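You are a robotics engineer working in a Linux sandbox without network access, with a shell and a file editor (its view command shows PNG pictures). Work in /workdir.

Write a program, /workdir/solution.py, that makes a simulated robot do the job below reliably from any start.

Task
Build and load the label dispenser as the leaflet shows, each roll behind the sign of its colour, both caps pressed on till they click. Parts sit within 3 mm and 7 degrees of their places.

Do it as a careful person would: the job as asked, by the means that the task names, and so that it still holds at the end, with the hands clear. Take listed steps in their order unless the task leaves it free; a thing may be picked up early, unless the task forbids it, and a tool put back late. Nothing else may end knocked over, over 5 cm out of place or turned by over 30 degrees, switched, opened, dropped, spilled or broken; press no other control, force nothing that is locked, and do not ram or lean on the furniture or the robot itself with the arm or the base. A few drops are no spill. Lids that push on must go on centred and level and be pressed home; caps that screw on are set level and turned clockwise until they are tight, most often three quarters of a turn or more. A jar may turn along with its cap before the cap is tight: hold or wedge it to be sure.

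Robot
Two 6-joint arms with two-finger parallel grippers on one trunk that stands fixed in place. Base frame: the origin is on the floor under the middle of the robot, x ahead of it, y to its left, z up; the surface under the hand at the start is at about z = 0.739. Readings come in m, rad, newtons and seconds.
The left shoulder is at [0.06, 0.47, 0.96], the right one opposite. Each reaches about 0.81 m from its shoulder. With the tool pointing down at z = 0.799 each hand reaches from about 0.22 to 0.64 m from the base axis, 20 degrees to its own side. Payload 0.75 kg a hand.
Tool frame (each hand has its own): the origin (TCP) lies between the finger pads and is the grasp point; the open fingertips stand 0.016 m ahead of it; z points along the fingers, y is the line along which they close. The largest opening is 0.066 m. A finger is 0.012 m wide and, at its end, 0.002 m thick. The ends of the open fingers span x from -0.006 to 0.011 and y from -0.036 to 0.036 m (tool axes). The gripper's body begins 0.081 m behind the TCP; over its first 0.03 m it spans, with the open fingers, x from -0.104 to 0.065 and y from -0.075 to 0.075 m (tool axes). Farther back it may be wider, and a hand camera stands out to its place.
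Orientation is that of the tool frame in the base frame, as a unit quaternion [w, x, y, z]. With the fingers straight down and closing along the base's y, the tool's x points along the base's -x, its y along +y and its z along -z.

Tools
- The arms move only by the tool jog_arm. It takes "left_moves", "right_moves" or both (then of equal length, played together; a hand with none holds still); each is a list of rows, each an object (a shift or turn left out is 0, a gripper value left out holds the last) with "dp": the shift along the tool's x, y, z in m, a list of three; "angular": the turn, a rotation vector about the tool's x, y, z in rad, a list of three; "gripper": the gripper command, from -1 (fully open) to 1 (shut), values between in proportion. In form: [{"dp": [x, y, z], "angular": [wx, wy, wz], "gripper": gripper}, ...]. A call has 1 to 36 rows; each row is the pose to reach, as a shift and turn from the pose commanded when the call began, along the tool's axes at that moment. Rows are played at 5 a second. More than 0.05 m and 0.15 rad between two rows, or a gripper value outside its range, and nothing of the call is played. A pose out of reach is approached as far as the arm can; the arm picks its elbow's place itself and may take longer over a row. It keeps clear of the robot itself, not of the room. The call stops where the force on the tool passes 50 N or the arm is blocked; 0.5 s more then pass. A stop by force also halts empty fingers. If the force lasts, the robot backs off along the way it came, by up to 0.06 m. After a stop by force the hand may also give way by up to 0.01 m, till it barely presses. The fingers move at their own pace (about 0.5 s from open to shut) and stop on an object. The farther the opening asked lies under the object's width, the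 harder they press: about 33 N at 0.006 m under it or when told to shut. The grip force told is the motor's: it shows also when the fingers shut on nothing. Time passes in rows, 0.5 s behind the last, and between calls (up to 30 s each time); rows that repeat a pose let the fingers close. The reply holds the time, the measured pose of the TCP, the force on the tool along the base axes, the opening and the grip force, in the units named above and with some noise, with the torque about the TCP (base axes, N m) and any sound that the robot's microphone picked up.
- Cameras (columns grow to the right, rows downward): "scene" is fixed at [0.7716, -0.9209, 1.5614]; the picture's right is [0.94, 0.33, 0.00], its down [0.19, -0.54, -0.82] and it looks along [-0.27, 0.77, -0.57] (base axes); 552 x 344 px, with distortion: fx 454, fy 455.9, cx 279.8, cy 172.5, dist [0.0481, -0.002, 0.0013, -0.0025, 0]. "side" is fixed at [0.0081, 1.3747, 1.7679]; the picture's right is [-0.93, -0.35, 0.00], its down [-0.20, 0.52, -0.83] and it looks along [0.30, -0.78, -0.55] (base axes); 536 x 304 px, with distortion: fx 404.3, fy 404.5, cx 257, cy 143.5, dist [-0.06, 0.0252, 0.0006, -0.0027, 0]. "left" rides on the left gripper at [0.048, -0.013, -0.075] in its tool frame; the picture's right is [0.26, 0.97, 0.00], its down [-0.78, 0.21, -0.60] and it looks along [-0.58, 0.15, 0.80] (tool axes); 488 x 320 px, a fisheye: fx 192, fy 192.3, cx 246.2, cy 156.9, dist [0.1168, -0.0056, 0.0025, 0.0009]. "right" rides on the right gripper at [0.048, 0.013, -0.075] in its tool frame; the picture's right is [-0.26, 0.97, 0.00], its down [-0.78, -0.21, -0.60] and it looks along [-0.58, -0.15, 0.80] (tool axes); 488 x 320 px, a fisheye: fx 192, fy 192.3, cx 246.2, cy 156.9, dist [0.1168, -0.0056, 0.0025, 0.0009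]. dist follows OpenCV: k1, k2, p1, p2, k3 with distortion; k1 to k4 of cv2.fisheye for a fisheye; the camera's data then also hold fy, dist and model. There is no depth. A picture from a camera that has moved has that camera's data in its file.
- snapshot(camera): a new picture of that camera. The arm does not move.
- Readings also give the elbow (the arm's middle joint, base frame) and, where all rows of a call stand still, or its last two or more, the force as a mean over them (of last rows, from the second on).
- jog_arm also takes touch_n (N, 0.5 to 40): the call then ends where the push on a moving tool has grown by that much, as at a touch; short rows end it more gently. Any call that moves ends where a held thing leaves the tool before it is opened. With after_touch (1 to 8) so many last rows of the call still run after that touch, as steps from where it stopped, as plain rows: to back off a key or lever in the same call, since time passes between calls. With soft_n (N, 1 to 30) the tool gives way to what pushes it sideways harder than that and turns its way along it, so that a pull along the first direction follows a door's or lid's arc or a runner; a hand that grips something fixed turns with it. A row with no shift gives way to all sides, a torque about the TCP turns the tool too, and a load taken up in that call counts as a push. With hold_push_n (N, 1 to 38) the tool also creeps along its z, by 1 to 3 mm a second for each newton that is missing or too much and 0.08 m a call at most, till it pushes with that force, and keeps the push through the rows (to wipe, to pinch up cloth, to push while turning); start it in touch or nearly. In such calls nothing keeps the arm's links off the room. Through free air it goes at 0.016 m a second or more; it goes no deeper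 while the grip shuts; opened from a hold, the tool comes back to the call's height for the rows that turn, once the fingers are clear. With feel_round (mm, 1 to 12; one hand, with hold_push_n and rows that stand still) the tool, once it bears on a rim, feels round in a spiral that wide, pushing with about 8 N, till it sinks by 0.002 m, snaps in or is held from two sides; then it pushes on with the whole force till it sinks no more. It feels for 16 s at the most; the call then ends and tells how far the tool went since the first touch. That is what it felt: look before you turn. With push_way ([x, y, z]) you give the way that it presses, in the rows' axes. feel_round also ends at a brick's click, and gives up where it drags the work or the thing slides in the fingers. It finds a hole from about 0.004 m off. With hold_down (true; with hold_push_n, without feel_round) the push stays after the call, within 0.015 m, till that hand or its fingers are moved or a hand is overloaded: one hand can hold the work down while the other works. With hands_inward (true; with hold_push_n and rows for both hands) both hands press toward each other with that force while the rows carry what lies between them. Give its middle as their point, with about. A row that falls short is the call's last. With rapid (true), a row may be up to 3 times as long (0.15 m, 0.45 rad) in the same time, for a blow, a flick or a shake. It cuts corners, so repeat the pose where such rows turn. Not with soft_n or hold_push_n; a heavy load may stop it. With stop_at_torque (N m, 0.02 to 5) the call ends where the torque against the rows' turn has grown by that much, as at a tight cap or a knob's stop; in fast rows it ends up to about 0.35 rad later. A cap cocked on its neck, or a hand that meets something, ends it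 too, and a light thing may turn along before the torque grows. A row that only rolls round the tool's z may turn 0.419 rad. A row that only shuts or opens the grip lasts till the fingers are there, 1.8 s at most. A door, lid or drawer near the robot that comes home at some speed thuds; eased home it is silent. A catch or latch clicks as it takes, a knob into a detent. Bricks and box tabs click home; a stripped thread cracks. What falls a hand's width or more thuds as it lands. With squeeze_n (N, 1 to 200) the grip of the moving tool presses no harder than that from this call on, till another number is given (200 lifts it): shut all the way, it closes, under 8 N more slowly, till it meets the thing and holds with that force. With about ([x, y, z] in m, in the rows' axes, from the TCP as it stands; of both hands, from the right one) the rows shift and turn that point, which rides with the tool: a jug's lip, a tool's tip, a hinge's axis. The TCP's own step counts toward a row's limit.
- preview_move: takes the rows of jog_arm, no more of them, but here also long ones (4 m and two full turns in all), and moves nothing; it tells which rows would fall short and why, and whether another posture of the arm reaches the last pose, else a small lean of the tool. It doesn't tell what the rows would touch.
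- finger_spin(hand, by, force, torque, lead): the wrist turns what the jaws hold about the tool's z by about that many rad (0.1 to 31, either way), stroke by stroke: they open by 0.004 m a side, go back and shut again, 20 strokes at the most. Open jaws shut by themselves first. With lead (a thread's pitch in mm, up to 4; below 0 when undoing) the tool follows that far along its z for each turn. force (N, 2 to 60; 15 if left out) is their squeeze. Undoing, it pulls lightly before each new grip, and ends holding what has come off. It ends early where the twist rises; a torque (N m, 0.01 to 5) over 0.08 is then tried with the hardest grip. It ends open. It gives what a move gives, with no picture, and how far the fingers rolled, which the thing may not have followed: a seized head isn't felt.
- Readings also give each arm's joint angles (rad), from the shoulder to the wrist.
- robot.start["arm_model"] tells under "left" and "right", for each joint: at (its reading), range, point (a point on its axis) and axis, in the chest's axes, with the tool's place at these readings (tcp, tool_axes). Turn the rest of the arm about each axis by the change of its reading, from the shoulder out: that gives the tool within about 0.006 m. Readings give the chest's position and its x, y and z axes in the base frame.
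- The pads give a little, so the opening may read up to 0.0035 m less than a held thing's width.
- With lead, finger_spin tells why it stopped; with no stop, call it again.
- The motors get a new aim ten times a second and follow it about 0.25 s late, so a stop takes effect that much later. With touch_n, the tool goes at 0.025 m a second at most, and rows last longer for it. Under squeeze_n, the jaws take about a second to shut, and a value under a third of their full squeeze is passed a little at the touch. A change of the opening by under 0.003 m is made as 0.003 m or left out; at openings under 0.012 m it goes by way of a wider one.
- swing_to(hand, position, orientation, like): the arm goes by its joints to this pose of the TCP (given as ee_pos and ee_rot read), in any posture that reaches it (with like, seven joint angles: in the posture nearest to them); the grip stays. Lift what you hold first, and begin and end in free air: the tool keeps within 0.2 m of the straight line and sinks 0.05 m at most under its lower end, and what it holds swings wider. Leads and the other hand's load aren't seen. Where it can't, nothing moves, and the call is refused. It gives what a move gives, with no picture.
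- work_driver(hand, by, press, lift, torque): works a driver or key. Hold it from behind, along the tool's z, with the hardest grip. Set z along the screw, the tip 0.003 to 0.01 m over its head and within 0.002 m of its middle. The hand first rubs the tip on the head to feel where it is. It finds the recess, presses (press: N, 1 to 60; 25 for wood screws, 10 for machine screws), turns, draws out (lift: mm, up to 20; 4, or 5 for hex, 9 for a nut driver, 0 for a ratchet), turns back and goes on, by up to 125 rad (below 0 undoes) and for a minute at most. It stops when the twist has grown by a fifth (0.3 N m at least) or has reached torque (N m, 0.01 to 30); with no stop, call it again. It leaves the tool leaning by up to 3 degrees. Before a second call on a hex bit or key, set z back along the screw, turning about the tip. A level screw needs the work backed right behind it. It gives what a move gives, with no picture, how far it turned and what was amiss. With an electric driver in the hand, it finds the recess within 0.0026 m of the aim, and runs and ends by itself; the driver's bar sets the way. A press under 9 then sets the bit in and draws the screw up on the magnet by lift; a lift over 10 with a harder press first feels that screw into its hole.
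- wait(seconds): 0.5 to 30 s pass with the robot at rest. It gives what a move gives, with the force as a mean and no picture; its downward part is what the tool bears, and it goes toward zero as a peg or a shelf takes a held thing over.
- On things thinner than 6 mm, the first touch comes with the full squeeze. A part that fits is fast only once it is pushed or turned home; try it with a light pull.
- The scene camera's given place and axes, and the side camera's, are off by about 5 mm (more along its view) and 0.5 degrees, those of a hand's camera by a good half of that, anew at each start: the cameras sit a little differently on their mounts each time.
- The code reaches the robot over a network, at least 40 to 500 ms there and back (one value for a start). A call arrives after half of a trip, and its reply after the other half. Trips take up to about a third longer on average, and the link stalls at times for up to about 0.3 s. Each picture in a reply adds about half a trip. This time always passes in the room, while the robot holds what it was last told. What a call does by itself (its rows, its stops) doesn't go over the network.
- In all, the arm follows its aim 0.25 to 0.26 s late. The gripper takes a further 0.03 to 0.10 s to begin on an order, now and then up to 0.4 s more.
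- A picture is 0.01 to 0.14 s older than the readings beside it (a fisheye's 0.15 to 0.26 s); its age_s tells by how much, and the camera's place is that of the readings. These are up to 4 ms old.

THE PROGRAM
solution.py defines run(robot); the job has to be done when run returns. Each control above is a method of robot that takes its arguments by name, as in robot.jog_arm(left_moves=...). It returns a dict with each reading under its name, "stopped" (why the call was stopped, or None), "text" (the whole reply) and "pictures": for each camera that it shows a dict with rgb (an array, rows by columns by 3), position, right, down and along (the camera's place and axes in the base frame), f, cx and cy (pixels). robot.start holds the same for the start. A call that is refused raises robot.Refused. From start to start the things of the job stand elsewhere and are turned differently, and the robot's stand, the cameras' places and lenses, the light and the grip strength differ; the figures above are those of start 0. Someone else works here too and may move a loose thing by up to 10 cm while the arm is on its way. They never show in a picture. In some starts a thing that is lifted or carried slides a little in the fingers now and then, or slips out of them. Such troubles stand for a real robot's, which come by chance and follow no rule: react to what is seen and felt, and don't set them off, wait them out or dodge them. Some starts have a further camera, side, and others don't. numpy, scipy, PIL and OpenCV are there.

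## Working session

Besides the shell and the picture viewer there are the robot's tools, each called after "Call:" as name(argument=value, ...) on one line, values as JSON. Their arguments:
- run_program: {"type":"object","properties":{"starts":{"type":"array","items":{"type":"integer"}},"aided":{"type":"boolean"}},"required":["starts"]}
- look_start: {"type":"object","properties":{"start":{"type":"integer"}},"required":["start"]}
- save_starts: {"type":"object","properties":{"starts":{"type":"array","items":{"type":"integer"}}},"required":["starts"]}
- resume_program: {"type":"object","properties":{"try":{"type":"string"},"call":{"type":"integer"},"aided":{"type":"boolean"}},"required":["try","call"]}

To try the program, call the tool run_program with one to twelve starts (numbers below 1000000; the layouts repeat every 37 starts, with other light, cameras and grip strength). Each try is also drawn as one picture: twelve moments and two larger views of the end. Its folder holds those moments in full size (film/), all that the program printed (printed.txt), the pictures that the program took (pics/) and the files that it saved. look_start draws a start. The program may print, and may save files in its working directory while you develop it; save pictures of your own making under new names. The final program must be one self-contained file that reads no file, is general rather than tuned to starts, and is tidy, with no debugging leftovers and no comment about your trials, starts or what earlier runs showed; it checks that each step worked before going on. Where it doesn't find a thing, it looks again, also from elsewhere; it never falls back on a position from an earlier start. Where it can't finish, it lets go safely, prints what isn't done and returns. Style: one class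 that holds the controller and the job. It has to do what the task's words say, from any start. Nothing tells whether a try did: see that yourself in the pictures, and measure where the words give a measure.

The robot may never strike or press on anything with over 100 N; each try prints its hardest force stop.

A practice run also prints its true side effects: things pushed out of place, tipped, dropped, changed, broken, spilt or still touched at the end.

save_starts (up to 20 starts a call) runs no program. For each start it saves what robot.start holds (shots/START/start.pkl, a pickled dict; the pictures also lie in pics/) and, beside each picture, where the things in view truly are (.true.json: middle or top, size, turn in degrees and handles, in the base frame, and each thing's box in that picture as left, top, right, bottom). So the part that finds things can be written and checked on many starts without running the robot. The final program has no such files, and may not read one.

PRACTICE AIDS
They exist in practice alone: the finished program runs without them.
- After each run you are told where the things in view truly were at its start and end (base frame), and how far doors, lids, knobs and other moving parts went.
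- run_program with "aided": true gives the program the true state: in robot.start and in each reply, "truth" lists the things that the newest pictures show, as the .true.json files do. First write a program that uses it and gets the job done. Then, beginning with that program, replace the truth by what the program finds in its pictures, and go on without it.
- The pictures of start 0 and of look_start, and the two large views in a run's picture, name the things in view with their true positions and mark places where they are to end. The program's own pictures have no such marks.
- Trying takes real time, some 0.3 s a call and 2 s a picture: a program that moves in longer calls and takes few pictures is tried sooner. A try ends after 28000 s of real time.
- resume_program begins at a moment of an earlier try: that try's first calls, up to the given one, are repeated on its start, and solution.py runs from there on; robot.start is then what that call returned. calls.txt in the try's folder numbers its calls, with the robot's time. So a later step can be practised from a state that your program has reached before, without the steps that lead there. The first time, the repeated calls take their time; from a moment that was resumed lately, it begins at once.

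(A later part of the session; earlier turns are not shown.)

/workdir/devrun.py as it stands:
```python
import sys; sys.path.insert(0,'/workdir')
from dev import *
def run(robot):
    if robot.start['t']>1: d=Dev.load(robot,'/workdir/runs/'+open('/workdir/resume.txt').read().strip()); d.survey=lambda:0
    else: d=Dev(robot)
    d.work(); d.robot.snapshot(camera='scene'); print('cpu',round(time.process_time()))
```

```bash
cd /workdir && ls && wc -l vis.py kin.py kit.py job.py dev.py devrun.py && cat job.py
```

```text
P.json
__pycache__
an5.pkl
arms.py
bak
bench.py
bench2.py
brief.sh
capshape.py
collar.py
cols.py
data.py
dev.py
devrun.py
dims.py
dropper.py
e1.py
e2.py
e3.py
e4.py
e5.py
e6.py
ed.py
err.py
face.py
fake.py
job.py
kin.py
kit.py
layouts.py
lg.sh
loc.pkl
mont.py
mounts.pkl
multi.py
old
ortho.py
pics
resight.py
resume.txt
runs
shots
show.py
solution.py
start0
t_all.py
t_bind.py
t_board.py
t_clue.py
t_dbg.py
t_deck.py
t_end.py
t_find.py
t_fr.py
t_fr2.py
t_fr3.py
t_gap.py
t_plan.py
t_tr.py
t_watch.py
t_why.py
tr.py
tru.py
up.py
v
vis.py
  475 vis.py
   52 kin.py
  148 kit.py
  790 job.py
  111 dev.py
    6 devrun.py
 1582 total
from kit import *
# ---------------------------------------------------------------- the job
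class Setback(Exception):
    """A step did not work as planned."""

class Dispenser:
    """Builds and loads the label dispenser. Poses are in the board's frame, in mm and rad."""

    def __init__(self, robot):
        self.robot, self.now, self.heard = robot, robot.start, ''
        self.origin = pose((465, 0, 752))
        arm_spread = [0.02, 0.015, 0.015, 0.05, 0.05, 0.06] + [1.5] * 3 + [0.005] * 3 + [2] * 3
        self.errors = np.zeros(36)
        self.doubt = np.diag(np.array([10, 10, 10, 0.004, 0.004, 0.01] + arm_spread * 2) ** 2)
        self.arms = [NS(name=name, side=side, errors=slice(at, at + 15), local=pose(), part=None, opening=66.0,
                        synced=False, way=np.zeros(6), learnt=np.zeros((3, 6)))
                     for name, side, at in (('left', 1, 6), ('right', -1, 21))]
        for arm in self.arms:
            arm.command = read_pose(self.now, arm.name)
            arm.q = joints(arm.name, arm.command)
            arm.mount = inv(arm.command) @ camera_pose(self.now['pictures'][arm.name])
        self.things = {'board': NS(name='board', solids=BOARD, pose=pose(), steady=True, holder=None, done=False),
                       'base': NS(name='base', solids=BASE, pose=pose((40, 0, 0)), steady=True, holder=None, done=True)}
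        self.parts = []
        for name, kind, start, anchor, place in parts_list():
            steady = name.split()[-1] not in ('roller', 'cap', 'roll')
            self.things[name] = NS(name=name, kind=kind, solids=kind.solids, pose=pose(start), home=pose(start), anchor=anchor,
                                   place=pose(place), steady=steady, holder=None, hold=None, done=False,
                                   lost=False, strayed=False)
            self.parts.append(self.things[name])

    # ------------------------------------------------------------ where the tools truly are
    def model(self, arm, q, errors):
        """The tool's pose for joint readings q, given the errors of the board's place and of the arm."""
        own = errors[arm.errors]
        return inv(nudge(self.origin, errors[:6])) @ pose(own[12:]) @ nudge(chain(arm.name, q + own[:6])[0], own[6:12])

    def tool(self, arm, q=None):
        return self.model(arm, arm.q if q is None else q, self.errors) @ arm.local

    def solve(self, arm, T, reach=602.5):
        """The joint readings at which the tool truly stands at the poses T."""
        own = self.errors[arm.errors]
        before = pose(-own[12:]) @ nudge(self.origin, self.errors[:6])
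        return joints(arm.name, before @ T @ inv(pose(own[6:9], own[9:12]) @ arm.local), reach) - own[:6]

    def slopes(self, arm):
        """How the tool's pose changes, in its own axes, with each of the errors."""
        back, H = inv(self.model(arm, arm.q, self.errors)), np.zeros((6, 36))
        for k in (*range(6), *range(36)[arm.errors]):
            H[:, k] = twist(back @ self.model(arm, arm.q, self.errors + 1e-5 * np.eye(36)[k])) / 1e-5
        return H

    def calibrate(self, arm, seen, cov):
        """Takes a seen pose of the tool into the estimate of the errors."""
        noise = cov + np.diag([0.35] * 3 + [0.0025] * 3) ** 2
        prior = self.errors
        for _ in range(2):
            H = self.slopes(arm)
            gain = self.doubt @ H.T @ inv(H @ self.doubt @ H.T + noise)
            miss = twist(inv(self.model(arm, arm.q, self.errors)) @ seen)
            self.errors = prior + gain @ (miss + H @ (self.errors - prior))
        self.doubt = self.doubt - gain @ H @ self.doubt
        self.doubt = (self.doubt + self.doubt.T) / 2
        arm.local = inv(self.model(arm, arm.q, self.errors)) @ seen

    # ------------------------------------------------------------ moving
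    def call(self, control, **arguments):
        self.now = getattr(self.robot, control)(**arguments)
        self.heard += str(self.now.get('heard', ''))
        for arm in self.arms:
            arm.q = joints(arm.name, read_pose(self.now, arm.name))
            if arm.part:
                arm.part.pose = self.tool(arm) @ arm.part.hold

    def sync(self, arm):
        """Commands the present pose outright, so that later rows count from a known one."""
        arm.command, arm.way = chain(arm.name, arm.q + lag(arm.q)[0])[0], np.zeros(6)
        x, y, z, w = Rotation.from_matrix(arm.command[:3, :3]).as_quat()
        try:
            self.call('swing_to', hand=arm.name, position=(arm.command[:3, 3] / 1000).tolist(), orientation=[w, x, y, z],
                      like=list(self.now[arm.name + '_joint angles']))
            arm.synced = True
        except self.robot.Refused:
            arm.synced = False

    def send(self, arm, commands, opening=None, skips=4):
        """Plays commanded poses (base frame) as rows, going on behind a few that fall short."""
        poses = [arm.command]
        for T in commands:
            start, step = poses[-1], twist(inv(poses[-1]) @ T)
            count = int(max(np.linalg.norm(step[:3]) / 46, np.linalg.norm(step[3:]) / 0.14)) + 1
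            poses += [nudge(start, step * (k + 1) / count) for k in range(count)]
        arm.opening = arm.opening if opening is None else opening
        for first in range(1, len(poses), 36):
            steps = [twist(inv(arm.command) @ T) for T in poses[first:first + 36]]
            rows = [dict(dp=(d[:3] / 1000).tolist(), angular=d[3:].tolist(), gripper=1 - arm.opening / 33) for d in steps]
            self.call('jog_arm', **{arm.name + '_moves': rows})
            arm.command = poses[first + len(rows) - 1]
            stopped, short = self.now['stopped'], re.search(r'as far as the arm can: row (\d+)', self.now['text'])
            if arm.part and (self.width(arm) < arm.part.width / 2 - 1 or 'left the tool' in (stopped or '')):
                stopped, arm.part.holder, arm.part = f'the {arm.part.name} slipped out', None, None
            if stopped or short:
                self.sync(arm)
                if stopped or not skips:
                    raise Setback(stopped or f'the {arm.name} arm falls short')
                return self.send(arm, poses[first + int(short[1]) + 2:], skips=skips - 1)

    def play(self, arm, path, opening=None, pace=30.0, learn=True, rest=2, push=0.0):
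        """Runs the joints through the readings in path, commanded ahead by their sag, friction and a downward push."""
        if not arm.synced:
            self.sync(arm)
        commands, last = [], arm.q
        for goal in path:
            J = chain(arm.name, (last + goal) / 2)[1]
            lever = np.maximum(np.linalg.norm(J[:3], axis=0), 100)
            arm.way = np.where(np.abs(goal - last) * lever > 0.3, np.sign(goal - last), arm.way)
            motion = J @ (goal - last)
            count = int(max(np.linalg.norm(motion[:3]), 280 * np.linalg.norm(motion[3:])) / pace) + 1
            for q in np.linspace(last, goal, count + 1)[1:]:
                sag, friction = lag(q)
                ahead = sag + arm.way * friction + arm.learnt[arm.way.astype(int), range(6)] - push * J[2] / STIFFNESS
                commands.append(chain(arm.name, q + ahead)[0])
            last = goal
        self.send(arm, commands + commands[-1:] * rest, opening)
        if learn and last[2] > 0.55:
            miss = np.clip(last - arm.q, -0.012, 0.012)
            arm.learnt = np.clip(arm.learnt + 0.12 * miss, -0.02, 0.02)
            arm.learnt[arm.way.astype(int), range(6)] += 0.2 * miss

    def line(self, arm, T, **how):
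        """Moves the tool straight to T."""
        start = self.tool(arm)
        step = twist(inv(start) @ T)
        count = int(max(np.linalg.norm(step[:3]) / 25, np.linalg.norm(step[3:]) / 0.1)) + 1
        self.play(arm, [self.solve(arm, nudge(start, step * (k + 1) / count)) for k in range(count)], **how)

    def settle(self, arm, T, within, tries=3):
        """Moves the tool to T again until it is no farther off than within, sideways."""
        for _ in range(tries):
            off = self.tool(arm)[:3, 3] - T[:3, 3]
            turn = np.linalg.norm(twist(inv(T) @ self.tool(arm))[3:])
            if np.hypot(*off[:2]) < within and abs(off[2]) < within + 1.5 and turn < 0.008 + 0.006 * within:
                return
            self.line(arm, T, pace=10)

    def bodies(self, without=None):
        """The things of the job, as (solids, pose) pairs."""
        return [(t.solids, t.pose) for t in self.things.values() if not (without and t.name == without.name)]

    def obstacles(self, without=None):
        return self.bodies(without) + [(LEAFLET, pose()), (DECK, inv(self.origin))]

    def other(self, arm):
        return self.arms[arm.side > 0]

    def limb(self, arm, q):
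        """An arm's hand and forearm at joint readings q, as (solids, pose) pairs."""
        T = self.tool(arm, q)
        wrist = T @ pose((0, 0, -HAND), (0, 0, arm.side * q[5])) @ pose(w=(0, -q[4], 0))
        return [(gripper(round(self.width(arm))).solids, T), (FOREARM, wrist)]

    def gap(self, arm, q, points, bodies, limit):
        """How near, up to limit, bodies are to an arm's forearm and to points that ride with its tool."""
        (_, tool), (_, wrist) = self.limb(arm, q)
        return min(clearance(apply(tool, points), bodies, limit), clearance(apply(wrist, FOREARM_POINTS), bodies, limit))

    def width(self, arm):
        return self.now[arm.name + '_gripper_width'] * 1000

    def way(self, arm, T, opening):
        """Joint readings that lead the tool up, across and down to T, and by how much they keep a safe distance."""
        points = gripper(round(max(self.width(arm), opening))).points
        if arm.part:
            points = np.r_[points, apply(arm.part.hold, surface(arm.part.solids, 6))]
        things, partner = self.obstacles(arm.part), self.limb(self.other(arm), self.other(arm).q)
        room = lambda path, bodies: min(self.gap(arm, q, points, bodies, 25.0) for q in path)
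        between = lambda a, b: np.linspace(a, b, int(np.abs(b - a).max() / 0.04) + 2)
        start, goal, best = self.tool(arm), self.solve(arm, T), NS(merit=-np.inf)
        needed = 25 if np.abs(goal - arm.q).max() > 0.25 else room([arm.q, goal], things) - 1
        apart = room([arm.q, goal], partner) - 3
        for height in (0, 90, 120, 150, 180, 210, 240, 270):
            tops = [self.solve(arm, pose((0, 0, max(height - end[2, 3], 0))) @ end, 600) for end in (start, T)]
            up, down = np.clip(tops, *LIMITS.T)
            across = between(up, down)
            beside = room([*between(arm.q, up), *across, *between(down, goal)], partner)
            merit = min(room(across, things) - needed, beside - apart)
            if merit > best.merit + 1:
                best = NS(merit=merit, path=[up, *across[::3], down, down, goal])
            if merit >= 0:
                break
        return best

    def travel(self, arm, T, opening=None):
        self.play(arm, self.way(arm, T, opening or 0).path, opening, rest=3)

    def park(self, arm):
        spot = inv(self.origin) @ pose((290, 440 * arm.side, 980)) @ DOWN
        if np.linalg.norm(self.tool(arm)[:3, 3] - spot[:3, 3]) > 30:
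            self.travel(arm, spot)

    def grip(self, arm, opening):
        self.send(arm, [arm.command] * 2, opening)

    # ------------------------------------------------------------ seeing
    def find_board(self):
        """Finds the board in the pictures of the fixed cameras."""
        bodies, found = self.bodies(), []
        for name in ('scene', 'side'):
            for seed in range(4 if name in self.now['pictures'] else 0):
                pic = self.robot.snapshot(camera=name)['pictures'][name] if seed else self.now['pictures'][name]
                eye = camera_pose(pic)
                place = lambda z: inv(pose((465, 0, 752) + z[:3] * (70, 90, 10), z[3:] * (0.005, 0.005, 0.1))) @ eye
                camera, score = match_colours(make_view(pic), place(np.zeros(6)), bodies, place, seed=seed)
                if score > 0.55:
                    found.append(twist(eye @ inv(camera)))
                    break
        if not found:
            raise Setback('the board is not in sight')
        x, y, z, _, _, yaw = np.mean(found, 0)
        self.origin = pose((x, y, z), (0, 0, yaw))

    def shift(self, thing, T):
        """Gives a thing a new pose; what is mounted on it goes along."""
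        for part in self.parts:
            if part.done and part.anchor == thing.name:
                self.shift(part, T @ inv(thing.pose) @ part.pose)
        thing.pose = T
        if thing.holder:
            thing.hold = inv(self.tool(thing.holder)) @ T

    def look(self, arm):
        """Takes a picture with a hand's camera, and learns from it where the tool and the base are."""
        pic = self.robot.snapshot(camera=arm.name)['pictures'][arm.name]
        view = make_view(pic, arm.mount, self.width(arm) + 2 * bool(arm.part))
        view.arm, view.others, base = arm, self.limb(self.other(arm), self.other(arm).q), self.things['base']
        H = self.slopes(arm)
        spread = np.linalg.cholesky(2 * H @ self.doubt @ H.T + np.diag([0.8] * 3 + [0.006] * 3) ** 2)
        tool, bodies = self.model(arm, arm.q, self.errors), self.bodies()
        used = [k for k, t in enumerate(self.things.values()) if t.steady]
        room = [k for k, t in enumerate(self.things.values()) if t is not arm.part]
        built = [k for k, t in enumerate(self.things.values()) if t.done]
        for rough in (False, True)[int(np.abs(spread[3:]).max() > 0.025):]:
            guess = tool
            if rough:
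                wide = spread + np.diag([2] * 3 + [0.01] * 3)
                guess = match_colours(view, tool @ arm.mount, bodies, lambda z: nudge(tool, wide @ z) @ arm.mount)[0] @ inv(arm.mount)
            view.camera = guess @ arm.mount
            fit = track([view], bodies, used, [(room, guess, np.diag([4] * 3 + [0.025] * 3) if rough else spread),
                                               (built, base.pose, np.diag([0.4, 0.4, 0.03, 1e-4, 1e-4, 0.003]))], (10, 3, 2, 2)[1 - rough:])
            if fit.seen > (200 if rough else 40) and fit.match > 0.5:
                self.calibrate(arm, guess @ inv(nudge(pose(), fit.twists[0])), fit.cov[:6, :6])
                self.shift(base, nudge(base.pose, fit.twists[1] / 2))
< truncated lines 329-583 >
...rt.floor[m]
            tested += 1
            turn = kind.turns[start.exact(m)[1]]
            first, second = turn @ grasps[m], turn @ kind.turns[k] @ kind.grasps[n]
            room = min(clearance(apply(second @ pose((0, 0, -back)), gripper(int(min(kind.widths[n] + 20, 66))).points),
                                 [(gripper(int(widths[m] + 8)).solids, first)]) for back in (0, 20))
            if room > 4:
                strain, meeting = self.meeting(part, giver, first, taker, second)
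                cost += strain + (12 - room) ** 2 / 24
                if cost < best.cost:
                    best = NS(cost=cost, arm=giver, width=widths[m], grasp=first, taker=taker, meeting=meeting,
                              second=second, second_width=kind.widths[n])
        return best

    def meeting(self, part, giver, first, taker, second):
        """The easiest pose of a part in the air at which both hands can hold it, with its cost."""
        across = (apply(first, (0, 0, -HAND)) - apply(second, (0, 0, -HAND))) * giver.side
        level = pose(w=Rotation.align_vectors([(0, 1, 0)], [across])[0].as_rotvec()) @ pose(-(first + second)[:3, 3] / 2)
        where = inv(self.origin) @ meetings() @ pose((0, 0, 0)) @ level
        where[:, 2, 3] += 190 - apply(inv(self.origin), (0, 0, 0))[2]
        cost = self.strain(giver, part, where, first) + self.strain(taker, part, where, second)
        for grasp in (first, second):
            T = where @ grasp
            tail = self.origin @ T @ (-104, 0, -115, 1)
            cost += np.maximum(T[:, 2, 2] + 0.7, 0) + np.where((T[:, 2, 2] > 0.15) | (tail[:, 2] < 880), np.inf, 0)
        return cost.min(), where[cost.argmin()]

    # ------------------------------------------------------------ handling a part
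    def backed(self, T, distance, part=None):
        """A grasp pose drawn back: upward between the fingers, or along them if the other hand holds the part."""
        way = -T[:3, 2] if part and part.holder else unit(np.array([0, 0, 1]) - T[2, 1] * T[:3, 1])
        return pose(way * distance) @ T

    def take(self, arm, part, grasp, width):
        """Closes an arm's fingers on a part, after looking where it is."""
        opening = min(width + 14, 66)
        self.travel(arm, self.backed(part.pose @ grasp, 50, part), min(width + 30, 66))
        spread = np.array([1.2, 1.2, 1.2, 0.015, 0.015, 0.015] if part.holder or part.strayed else [1.2, 1.2, 0.2, 0.002, 0.002, 0.01])
        views = [self.look(arm)]
        if not self.sight(views, part, part.pose, spread):
            if not part.holder:
                raise Setback(f'the {part.name} is not where it was')
            self.seek_held(views, part.holder)
        self.line(arm, self.backed(part.pose @ grasp, 22, part), opening=opening, pace=15)
        self.settle(arm, self.backed(part.pose @ grasp, 22, part), 1.5)
        self.sight([self.look(arm)], part, part.pose, spread * 0.7)
        self.line(arm, part.pose @ grasp, pace=6)
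        self.settle(arm, part.pose @ grasp, 1.2)
        self.grip(arm, 0)
        if not width - 4.5 < self.width(arm) < width + 2.5:
            self.grip(arm, opening)
            raise Setback(f'the fingers missed the {part.name}')
        off = twist(inv(grasp) @ inv(part.pose) @ self.tool(arm)) * (1, 0, 1, 0, 1, 0)
        giver, part.holder, arm.part, part.width, part.steady = part.holder, arm, part, width, False
        part.hold = inv(nudge(grasp, off))
        if giver:
            giver.part = None
            self.grip(giver, min(self.width(giver) + 18, 66))
            self.line(giver, self.tool(giver) @ pose((0, 0, -50)), pace=12)
            self.park(giver)
        else:
            self.line(arm, pose((0, 0, 55)) @ self.tool(arm), pace=6)
        self.sight_held([self.look(arm)], arm)

    def aim(self, arm, anchor):
        """Looks from both hands at the held part and at what it goes on."""
        views = self.look_twice(arm)
        if anchor.name == 'guide bar':
            self.sight(views, anchor, anchor.pose, np.multiply(BAR.play, 0.3))
        return self.sight_held(views, arm)

    def misfit(self, part, goal):
        """How far a part's middle is from where goal puts it, and its turn from there, leaving out its symmetries."""
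        turns, middle = part.kind.turns, part.kind.middle
        T = inv(goal) @ part.pose
        turn = twist(max(T @ turns, key=lambda M: np.trace(M)))[3:]
        if len(turns) > 2:
            turn *= np.abs(twist(turns[1])[3:]) < 1e-6
        return apply(T, middle) - middle, turn

    def sunk(self, part, seat, slack):
        """Whether a part stands in its seat, its higher end no more than slack above it."""
        shift, turn = self.misfit(part, seat)
        return shift[2] + np.abs(turn[[1, 0]]) @ part.solids[0].hi[:2] < slack and np.hypot(*shift[:2]) < 5

    def stir(self, arm, T, radius, push):
        """Leads the tool round T in a small circle while it pushes down."""
        ring = [(radius * np.cos(a), radius * np.sin(a), 0) for a in np.arange(8) * np.pi / 4] + [(0, 0, 0)]
        self.play(arm, [self.solve(arm, pose(aside) @ T) for aside in ring], learn=False, rest=1, push=push)

    def lower(self, arm, goal):
        """Lowers the held part toward goal, stirring it where it catches."""
        part = arm.part
        height = lambda: part.pose[2, 3] - goal[2, 3]
        above = lambda level: pose((0, 0, level)) @ goal @ inv(part.hold)
        level, floor = part.kind.depth + 2, part.kind.drop
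        while level > floor and height() > floor + 0.7:
            level = max(level - 3.5, floor)
            self.line(arm, above(level), pace=3, learn=False, rest=1)
            if height() - level > 2.8:
                level = height()
                self.stir(arm, above(level - 0.5), 1.8, 2.5)
                if height() > level - 1.5:
                    return
                level = height()

    def press(self, part):
        """Presses on a cap with shut fingers, harder and harder; tells whether it clicked."""
        options = [(self.choices(arm, part, part.pose, PRESSES, np.zeros(len(PRESSES)), 0), arm) for arm in self.arms]
        (_, k), n, arm = min(((option.exact(n), n, arm) for option, arm in options for n in np.argsort(option.floor)[:5]),
                             key=lambda choice: choice[0])
        above = lambda height: pose((0, 0, height)) @ part.pose @ CAP.turns[k] @ PRESSES[n]
        self.park(self.other(arm))
        self.travel(arm, above(25), 30)
        self.sight([self.look(arm)], part, part.pose, np.multiply(CAP.play, 0.5))
        self.line(arm, above(10), opening=0, pace=6)
        self.settle(arm, above(5), 1.0)
        self.line(arm, above(-4), pace=2, learn=False)
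        for push in range(8, 50, 4):
            if 'snap' not in self.heard and self.now[arm.name + '_wrist_force'][2] < 43:
                self.play(arm, [arm.q], learn=False, push=push)
        self.line(arm, above(25), pace=5, learn=False)
        return 'snap' in self.heard

    def release(self, arm):
        """Lets go of the held part where it is and draws the fingers away."""
        part = arm.part
        arm.way = np.zeros(6)
        self.play(arm, [arm.q], learn=False)
        arm.part = part.holder = None
        self.grip(arm, min(part.width + 7, 66))
        self.line(arm, self.backed(self.tool(arm), 40), pace=6)

    def put(self, arm, plan):
        """Sets the held part down as planned, trying again while it lands on a rim; tells whether it let go."""
        part, anchor = arm.part, self.things[plan.anchor]
        depth = part.kind.depth
        goal = lambda aside=(0, 0): pose((*aside, 0)) @ anchor.pose @ plan.place @ plan.turn
        above = lambda height, aside=(0, 0): pose((0, 0, height)) @ goal(aside) @ inv(part.hold)
        self.travel(arm, above(depth + 28))
        self.watch(self.other(arm), part, goal())
        self.aim(arm, anchor)
        self.heard = ''
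        for attempt in range(6):
            slip = np.abs(twist(part.hold @ plan.grasp) / (6, 6, 6, 0.15, 0.15, 0.15)).max()
            if slip > (1 if awkwardness(self.solve(arm, above(depth), np.inf)) < np.inf else 0.1):
                return False
            self.line(arm, above(depth + 10), pace=8)
            aside = 0.6 * max(attempt - 2, 0) ** 0.7 * np.array([np.cos(2.4 * attempt), np.sin(2.4 * attempt)])
            self.aim(arm, anchor)
            self.line(arm, above(depth + 5, aside), pace=5)
            self.settle(arm, above(depth + 4, aside), 0.9)
            self.lower(arm, goal(aside))
            self.aim(arm, anchor)
            if self.sunk(part, anchor.pose @ plan.place, part.kind.drop + (4 if attempt < 2 else 5)):
                self.release(arm)
                return True
            self.line(arm, pose((0, 0, goal()[2, 3] + depth + 12 - part.pose[2, 3])) @ self.tool(arm), pace=4)
        raise Setback(f'the {part.name} does not go in')

    def check(self, views, part, seat):
        """Finds from views how a part lies at its seat."""
        snug = self.fit(views, part, seat, seat, part.kind.play, 8)
        loose = self.fit(views, part, seat, seat, [2, 3, 4, 0.04, 0.04, 0.03], 14)
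        part.strayed = loose.match > snug.match + 0.15
        part.lost = max(snug.match, loose.match - 0.15) < 0.45
        self.shift(part, (loose if part.strayed else snug).pose)

    def placed(self, part, slack):
        """Whether a part is down in its place; one that can slide along the dispenser may be off by slack."""
        shift, turn = self.misfit(part, self.target(part))
        limits = (4, slack if 'roll' in part.name else 4, 3.5)
        return not part.lost and not part.holder and (np.abs(shift) < limits).all() and np.linalg.norm(turn) < 0.1

    # ------------------------------------------------------------ the whole job
    def advance(self, part):
        """Takes the next step with a part: picks it up, hands it over, or sets it down and checks how it sits."""
        plan = self.route(part)
        if plan.cost == np.inf:
            raise Setback(f'no hand can bring the {part.name} to its place')
        arm = plan.arm
        self.park(self.other(arm))
        if not part.holder:
            self.take(arm, part, plan.grasp, plan.width)
        elif plan.taker:
            self.travel(arm, plan.meeting @ plan.grasp)
            self.sight_held([self.look(arm)], arm)
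            self.take(plan.taker, part, plan.second, plan.second_width)
        elif self.put(arm, plan):
            self.check(self.look_twice(arm), part, self.things[plan.anchor].pose @ plan.place)

    def recover(self, part):
        """Draws empty hands back after a setback; a part that no hand holds has to be found anew."""
        part.lost, part.steady = not part.holder, False
        if part.lost:
            floor = self.target(part)[2, 3] if np.abs(part.pose[:2, 3] - (40, 0)).max() < 110 else part.home[2, 3]
            part.pose = pose((0, 0, min(floor - part.pose[2, 3], 0))) @ part.pose
        for arm in self.arms:
            if not arm.part and self.gap(arm, arm.q, gripper(round(self.width(arm))).points, self.bodies(), 20.0) < 20:
                self.line(arm, self.backed(self.tool(arm), 45, part), pace=8, learn=False)

    def mount(self, part):
        """Works on a part until it is in its place and, if it is a cap, has clicked."""
        self.heard, setbacks, upset = '', 0, False
        for step in range(24):
            try:
                if upset:
                    upset = False
                    self.recover(part)
                elif part.lost:
                    self.search(part)
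                elif self.placed(part, 1.8 if step < 6 else 2.6) and (
                        part.kind is not CAP or 'snap' in self.heard or self.press(part) or self.press(part)):
                    part.done, part.steady = True, part.kind is DIVIDER or part.kind is BAR
                    return
                else:
                    self.advance(part)
            except (Setback, self.robot.Refused):
                setbacks, upset = setbacks + 1, True
                if setbacks > 5:
                    raise
        raise Setback(f'the {part.name} does not stay in its place')

    def inspect(self):
        """Looks the dispenser over, from more sides while any part seems amiss; such parts count as not done."""
        views, amiss = [], self.parts
        for arms in (self.arms, self.arms[::-1]):
            for arm in arms:
                views = self.scan(arm, apply(self.things['base'].pose, (-10, 0, 60)), (60, 110), views, 0.7)
            for part in amiss:
                self.check(views, part, self.target(part))
            amiss = [part for part in amiss if not self.placed(part, 2.8)]
            if not amiss:
                break
        for part in amiss:
            part.done = part.steady = False

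    def set_aside(self, arm):
        """Sets the held part down on a free spot of the board, or else where it is."""
        part, options = arm.part, []
        P = apply(part.pose, surface(part.solids, 6))
        foot = np.r_[P.mean(0)[:2], P[:, 2].min()]
        spots = [pose(np.r_[x, y, z] - foot) @ part.pose for x, y, z in product(range(-120, 121, 15), range(-360, 361, 20), (2, 18))]
        for where in spots:
            T = where @ inv(part.hold)
            cost = awkwardness(self.solve(arm, T, np.inf)) + where[2, 3] + np.linalg.norm(where[:3, 3] - part.home[:3, 3]) / 30
            points = np.r_[apply(where @ inv(part.pose), P), apply(T, gripper(round(self.width(arm) + 8)).points)]
            if cost < min(options, default=[np.inf])[0] and clearance(points, self.obstacles(part)) > 1:
                options = [(cost, T)]
        for _, T in options:
            self.park(self.other(arm))
            self.travel(arm, pose((0, 0, 60)) @ T)
            self.line(arm, T, pace=6)
        self.release(arm)

    def build(self):
        self.survey()
        for part in self.parts:
            self.mount(part)
        for _ in range(2):
            self.inspect()
            amiss = [part for part in self.parts if not part.done]
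            if not amiss or not all(part.name.endswith(('roll', 'sign')) for part in amiss):
                return
            for part in amiss:
                self.mount(part)

    def work(self):
        """Does the job, leaves the hands empty and clear, and tells what is not done."""
        self.attempt(self.build)
        for arm in self.arms:
            if arm.part:
                self.attempt(self.set_aside, arm)
        for arm in self.arms:
            self.attempt(self.park, arm)
        missing = [part.name for part in self.parts if not part.done]
        print('Not done: ' + ', '.join(missing) + '.' if missing else 'The dispenser is built and loaded.')

    def attempt(self, step, *arguments):
        try:
            step(*arguments)
        except (Setback, self.robot.Refused) as setback:
            print(f'Given up: {setback}.')
```

```bash
cd /workdir && cat kit.py && cat kin.py
```

```text
from kin import *
# ---------------------------------------------------------------- the kit
# The board's frame: origin on the middle of its top, x away from the robot, y to the robot's left.
GREY, TABLE, WOOD, DARK_WOOD = (132, 135, 135), (75, 115, 92), (165, 140, 100), (100, 85, 60)
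SLATE, BLACK, WHITE, STEEL, RUBBER = (50, 57, 66), (8, 8, 10), (185, 185, 175), (185, 186, 188), (44, 45, 46)
COLOURS = dict(red=(170, 55, 58), yellow=(185, 157, 45), green=(58, 128, 68))
LANES = dict(red=60, yellow=0, green=-60)
SLOTS = (90, 30, -30, -90)
DOWN = pose(w=(0, np.pi, 0))
PINCH = np.array([2.5, 0, 9])

def about(middle, half):
    return middle - half, middle + half

BOARD = [box((-900, 900), (-1200, 1200), (-40, -12), TABLE, edges=''),
         box((-150, 150), (-390, 390), (-12, 0), GREY, DARK_WOOD),
         box((17, 133), (175, 345), (0, 10), WOOD),
         *(box(about(40 + s * 90.7, 3.6), (-134.3, 134.3), (0, 6), WOOD) for s in (-1, 1)),
         *(box((-47, 127), about(s * 130.7, 3.6), (0, 6), WOOD) for s in (-1, 1)),
         *(box((-120, -20), about(y, 4), (0, 16), WOOD) for y in (180, 340)),
         *(box(about(-105, 18), about(y, 3.8), (0, 8), WOOD) for y in (-65, 65)),
         *(box(about(-20 + s * 5.4, 1.5), about(y, 22), (0, 8), WOOD) for y in (-190, -265, -340) for s in (-1, 1)),
         *(box(about(-20, 3.9), about(y + s * 20.5, 1.5), (0, 8), WOOD) for y in (-190, -265, -340) for s in (-1, 1)),
         *(box(about(85 + x, 4.5), about(y, 20), (0, abs(x) / 2 - 5), WOOD, edges='')
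           for y in (-180, -265, -350) for x in (-25, -16, 16, 25))]
BASE = [box((-85, 85), (-125, 125), (0, 18), SLATE),
        *(box(about(24, 50.6), about(y, 3), (18, 18.02), BLACK) for y in SLOTS),
        *(cylinder(2, (-64, y), 11, (18, 28), SLATE, (30, 34, 40)) for y in (-98, 98)),
        *(cylinder(2, (-64, y), 3, (28, 49), STEEL, (130, 130, 130)) for y in (-98, 98))]
FOREARM = [cylinder(2, (0, 0), 38, (-330, 30), RUBBER, edges='')]
FOREARM_POINTS = surface(FOREARM, 20)
DECK = [box((-400, 185), (-650, 650), (0, 835), BLACK), box((-400, 60), (-250, 250), (0, 1500), BLACK)]
LEAFLET = [box((178, 400), (-600, 600), (-12, 330), WHITE)]

def grasps(axis, width, points, angles):
    """Tool poses in a part's frame that pinch it along an axis at points, leaning by angles from above."""
    out = []
    for point, angle, flip in product(points, np.radians(angles), (0, 1)):
        T = pose(point, np.eye(3)[axis] * angle) @ pose(w=(0, 0, np.pi * (flip + (axis == 0) / 2)))
        out.append((T @ DOWN @ pose(-PINCH), width))
    return out

def spins(axis, count):
    return [pose(w=np.eye(3)[axis] * 2 * np.pi * k / count) for k in range(count)]

def kind(solids, grips, turns, middle, falls, rescues=(), drop=0, spares=(), **facts):
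    """A kind of part.

    turns are its symmetries, middle its centre of mass, weight in N. Its seat is depth deep and leaves it play
    in the six motions; it is let go from the height drop. spares are places to set it down on the way.
    falls are the tilts about x and y, in degrees, at which it may come to lie, and rescues are grips for then."""
    return NS(solids=solids, grasps=np.array([g for g, _ in grips]), widths=np.array([w for _, w in grips]), rescues=rescues,
              turns=np.array(turns), middle=np.array(middle, float), drop=drop, spares=spares,
              tilts=poses(0, np.radians([(x, y, 0) for x, y in [(0, 0), *falls]])), **facts)

LEANS = np.arange(-75, 76, 5)
DIVIDER = kind([box((-50, 50), (-2.6, 2.6), (0, 39.3), WHITE),
                *(box(about(x, half - bevel), (-2.6, 2.6), (39.3, 51 + bevel), WHITE, edges=edges)
                  for x, half in ((-41.3, 8.7), (0, 19.5), (41.3, 8.7)) for bevel, edges in ((0, 'z'), (4, 'xy')))],
               grasps(1, 5, [(x, 0, z) for x, z in ((-42, 45), (-40, 33), (-20, 33), (0, 38), (20, 33), (40, 33), (42, 45))], LEANS),
               spins(2, 2), middle=(0, 0, 26), weight=0.35, depth=12, play=(0.2, 0.15, 0.03, 0.03, 0.001, 0.002),
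               falls=[(0, -6), (0, 6)] + [(s * a, 0) for s in (-1, 1) for a in (30, 45, 60, 78, 90, 103)],
               rescues=[(pose((0, 0, 27.5), (s * np.pi / 2, 0, 0)) @ T, width) for s in (-1, 1)
                        for T, width in grasps(1, 55, [(x, 0, z) for x in (-10, 10) for z in (5, 8)], range(-30, 31, 15))])
ROLLER = kind([cylinder(1, (0, 0), 6, (-95, 95), STEEL, (150, 152, 155), edges=''),
               *(cylinder(1, (0, 0), 8.8, (s * 95.3, s * 103.9), RUBBER) for s in (-1, 1))],
              grasps(0, 12, [(0, y, 0) for y in (-18, -9, 0, 9, 18)], LEANS[1::2]),
              spins(1, 24), middle=(0, 0, 0), weight=1.0, depth=16, play=(0.3, 2, 0.05, 0.001, 0.001, 0.002),
              falls=[(a, 0) for a in (-12, -8, -4, 4, 8, 12)],
              drop=6, spares=[('base', pose((-2, 0, 51.1))), ('base', pose((-40, 0, 27)))])
BAR = kind([box((-11.9, 11.9), (-109.8, 109.8), (0, 12), STEEL),
            *(cylinder(2, (0, y), 4.6, (12, 12.02), (30, 30, 30)) for y in (-98, 98)),
            *(box((-3.8, 3.8), about(y, 18.7), (12, 12.02), (110, 112, 115)) for y in LANES.values())],
           grasps(0, 24, [(0, y, 7) for y in (-20, -10, 0, 10, 20)], LEANS),
           spins(2, 1), middle=(0, 0, 6), weight=1.0, depth=21, play=(1, 1, 0.03, 0.001, 0.001, 0.008),
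           falls=[(a, 0) for a in (-8, -4, 4, 8)])
CAP = kind([cylinder(2, (0, 0), 9.4, (0, 16), (27, 28, 29), RUBBER), cylinder(2, (0, 0), 7.3, (16, 18), (27, 28, 29), RUBBER)],
           grasps(0, 19, [(0, 0, 13)], LEANS),
           spins(2, 24), middle=(0, 0, 9), weight=0.05, depth=9, play=(1, 1, 1, 0.001, 0.001, 0.001), falls=[(90, 0), (0, 90)])
ROLLS = {name: kind([cylinder(1, (0, 0), 34.5, (-23, 23), colour, (205, 205, 200)),
                     cylinder(1, (0, 0), 34.52, (-20.9, 20.9), colour),
                     cylinder(1, (0, 0), 12.7, (-23.02, 23.02), (55, 40, 25))], grasps(1, 46, [(0, 0, 28)], LEANS[1::2]),
                    spins(1, 36), middle=(0, 0, 0), weight=1.2, depth=16, play=(0.4, 2, 0.4, 0.002, 0.001, 0.005),
                    falls=[(-8, 0), (8, 0)])
         for name, colour in COLOURS.items()}
SIGNS = {name: kind([box((-3, 3), (-18, 18), (0, 35), colour)],
                    grasps(0, 6, [(0, -13, 29), (0, 0, 25), (0, 13, 29)], LEANS) + grasps(1, 36, [(0, 0, 26)], LEANS),
                    spins(2, 1), middle=(0, 0, 17), weight=0.6, depth=9, play=(0.5, 0.5, 0.1, 0.005, 0.05, 0.02),
                    falls=[(0, 75), (0, 90), (0, 105), (0, -15), (0, 15), (-12, 0), (12, 0)],
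                    rescues=grasps(1, 36, [(x, 0, z) for x in (-5, -8) for z in (19, 27)], range(-105, -30, 10)))
         for name, colour in COLOURS.items()}
# Poses of the shut fingers with their lowest corner just over the middle of a cap.
PRESSES = np.array([pose((0, 0, 19), (0, a, 0)) @ DOWN @ pose((5 * np.sign(a) - 3.3, 0, -18)) for a in np.radians(LEANS[5:-5])])

def parts_list():
    """The parts in the leaflet's order: name, kind, place in the kit, what it goes on, and where on that."""
    parts = [(f'divider {k + 1}', DIVIDER, (75, 192.5 + 45 * k, 0), 'base', (24, y, 6)) for k, y in enumerate(SLOTS[::-1])]
    parts += [('far roller', ROLLER, (-98, 260, 16), 'base', (50, 0, 51.1)),
              ('near roller', ROLLER, (-42, 260, 16), 'base', (-2, 0, 51.1)),
              ('guide bar', BAR, (-105, 0, 8), 'base', (-64, 0, 28)),
              ('left cap', CAP, (-100, -200, 0), 'base', (-64, 98, 40)),
              ('right cap', CAP, (-100, -270, 0), 'base', (-64, -98, 40))]
    parts += [(f'{c} roll', ROLLS[c], (85, y, 34.5), 'base', (24, LANES[c], 81.6))
              for c, y in (('yellow', -350), ('red', -265), ('green', -180))]
    parts += [(f'{c} sign', SIGNS[c], (-20, y, 0), 'guide bar', (0, LANES[c], 3))
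              for c, y in (('red', -340), ('yellow', -190), ('green', -265))]
    return parts

# ---------------------------------------------------------------- room to move
@lru_cache(None)
def gripper(opening):
    """The gripper at an opening in whole mm, as blocks and as points on them."""
    fingers = []
    for (z1, z0), side in product(zip(SLICES, SLICES[1:]), (-1, 1)):
        x0, x1, _, y1 = finger(0.7 * z0 + 0.3 * z1)
        fingers.append(box((x0, x1), (side * opening / 2, side * (opening / 2 + y1)), (z0, z1), RUBBER, edges=''))
    body = [box((-35, 35), (-75, 75), (-135, -81), RUBBER, edges=''),
            box((-104, -35), (-35, 35), (-150, -81), RUBBER, edges=''),
            box((35, 65), (-32, 32), (-111, -72), RUBBER, edges=''),
            box((-35, 35), (-35, 35), (-235, -135), RUBBER, edges='')]
    return NS(solids=fingers + body, points=np.r_[surface(fingers, 6), surface(body, 11)])

def clearance(P, bodies, limit=12.0):
    """The least distance, up to limit, from points to (solids, pose) bodies."""
    for solids, T in bodies:
        Q = (P - T[:3, 3]) @ T[:3, :3]
        lo, hi = Q.min(0), Q.max(0)
        for s in solids:
            if max(*(s.lo - hi), *(lo - s.hi)) < limit:
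                off = np.abs(Q - (s.lo + s.hi) / 2)
                d = off - (s.hi - s.lo) / 2
                if s.axis is not None:
                    d = np.c_[d[:, s.axis], np.hypot(off[:, s.axis - 1], off[:, s.axis - 2]) - s.radius]
                limit = min(limit, (np.linalg.norm(np.maximum(d, 0), axis=1) + np.minimum(d.max(1), 0)).min())
    return limit

@lru_cache(None)
def meetings():
    """Poses between the arms, in the base frame but for their height, at which a part may change hands."""
    return np.array([pose((x, 0, 0), (0, 0, yaw)) @ pose(w=(roll, 0, 0)) @ pose(w=(0, pitch, 0)) for x, yaw, roll, pitch in
                     product((310, 370), (-0.3, 0, 0.3), (-0.3, 0, 0.3), np.arange(24) * np.pi / 12)])

@lru_cache(None)
def viewpoints(side):
    """Places on one side of a point, with the tool's axes, from which a hand's camera sees it past the fingers."""
    return np.array([pose(w=(0, 0, -side * bearing)) @ pose(w=(0, rise - np.pi / 2, 0)) @ pose((0, 0, distance), (np.pi, 0, 0))
                     @ pose(w=(0, 0, roll)) @ pose(w=(0, 0.26, 0)) for bearing, rise, distance, roll in
                     product((0.1, 0.4, 0.7, 1.0, 1.3), (0.55, 0.8, 1.15), (190, 230, 280), (-1.4, -0.7, 0, 0.7, 1.4))])
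from vis import *
# ---------------------------------------------------------------- the arms
SHOULDER = np.array([60.0, -470.0, 960.0])
MIRROR = np.diag([1.0, -1.0, 1.0, 1.0])
LIMITS = np.array([(-1.2, 2.0), (-1.2, 1.21), (0.42, 2.95), (-2.7, 2.7), (0.18, 2.17), (-3.02, 3.02)])
LINKS = [((0, 0, 0), 2), ((0, 0, 0), 1), ((60, 0, 300), 1), ((0, 0, 0), 2), ((0, 0, 300), 1), ((0, 0, 0), 2)]
STIFFNESS = np.array([200, 265, 227, 130, 130, 130]) * 1000.0
UPPER, FORE, HAND = np.hypot(60, 300), 300.0, 199.7

def chain(hand, q):
    """The tool's pose at joint angles q, and its six motions (base axes, about the TCP) per joint."""
    T, axes, points = pose(SHOULDER), [], []
    for (shift, axis), angle in zip(LINKS, q):
        T = T @ pose(shift, angle * np.eye(3)[axis])
        axes.append(T[:3, axis])
        points.append(T[:3, 3])
    T = T @ pose((0, 0, HAND))
    J = np.c_[np.cross(axes, T[:3, 3] - points), axes].T
    if hand == 'left':
        return MIRROR @ T @ MIRROR, J * np.array([1, -1, 1, -1, 1, -1])[:, None]
    return T, J

def joints(hand, T, reach=np.inf):
    """The elbow-up joint angles for poses of the tool; where the wrist lies beyond reach, the arm points toward it."""
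    if hand == 'left':
        T = MIRROR @ T @ MIRROR
    x, y, z = np.moveaxis(T[..., :3, 3] - HAND * T[..., :3, 2] - SHOULDER, -1, 0)
    span = np.sqrt(x * x + y * y + z * z)
    lean, waist = np.arccos(z / span), np.arctan2(y, x)
    span = np.minimum(span, reach)
    a = lean - np.arccos(np.clip((UPPER ** 2 + span ** 2 - FORE ** 2) / (2 * UPPER * span), -1, 1))
    b = lean + np.arccos(np.clip((FORE ** 2 + span ** 2 - UPPER ** 2) / (2 * FORE * span), -1, 1))
    shoulder = a - np.arctan2(60, 300)
    forearm = Rotation.from_euler('yz', np.stack([b, waist], -1).reshape(-1, 2))
    R = forearm.inv().as_matrix().reshape(T[..., :3, :3].shape) @ T[..., :3, :3]
    return np.stack([waist, shoulder, b - shoulder, np.arctan2(R[..., 1, 2], R[..., 0, 2]),
                     np.arccos(np.clip(R[..., 2, 2], -1, 1)), np.arctan2(R[..., 2, 1], -R[..., 2, 0])], -1)

def awkwardness(q):
    """A cost for joint angles near their limits."""
    margin = np.minimum(q - LIMITS[:, 0], LIMITS[:, 1] - q)
    cost = 2.5 * shortfall(margin, (0.2, 0.12, 0.6, 0.4, 0.4, 0.25)) + 12 * shortfall(margin, (0.05, 0.03, 0.35, 0.1, 0.1, 0.08))
    return np.where(margin.min(-1) > 0, cost.sum(-1), np.inf)

def lag(q):
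    """How far the joints stay behind their command: the sag's share, and the friction's to either side."""
    reach = UPPER * np.sin(q[1] + 0.2) + FORE * np.sin(q[1] + q[2])
    return np.array([0, -0.039 * reach, -7.5, 0, -1, 0]) / 1000, np.array([1.8, 0.028 * reach, 3.3, 0.8, 1, 0.8]) / 1000

def read_pose(reply, hand):
    w, x, y, z = reply[hand + '_ee_rot']
    return pose(np.array(reply[hand + '_ee_pos']) * 1000, Rotation.from_quat([x, y, z, w]).as_rotvec())
```

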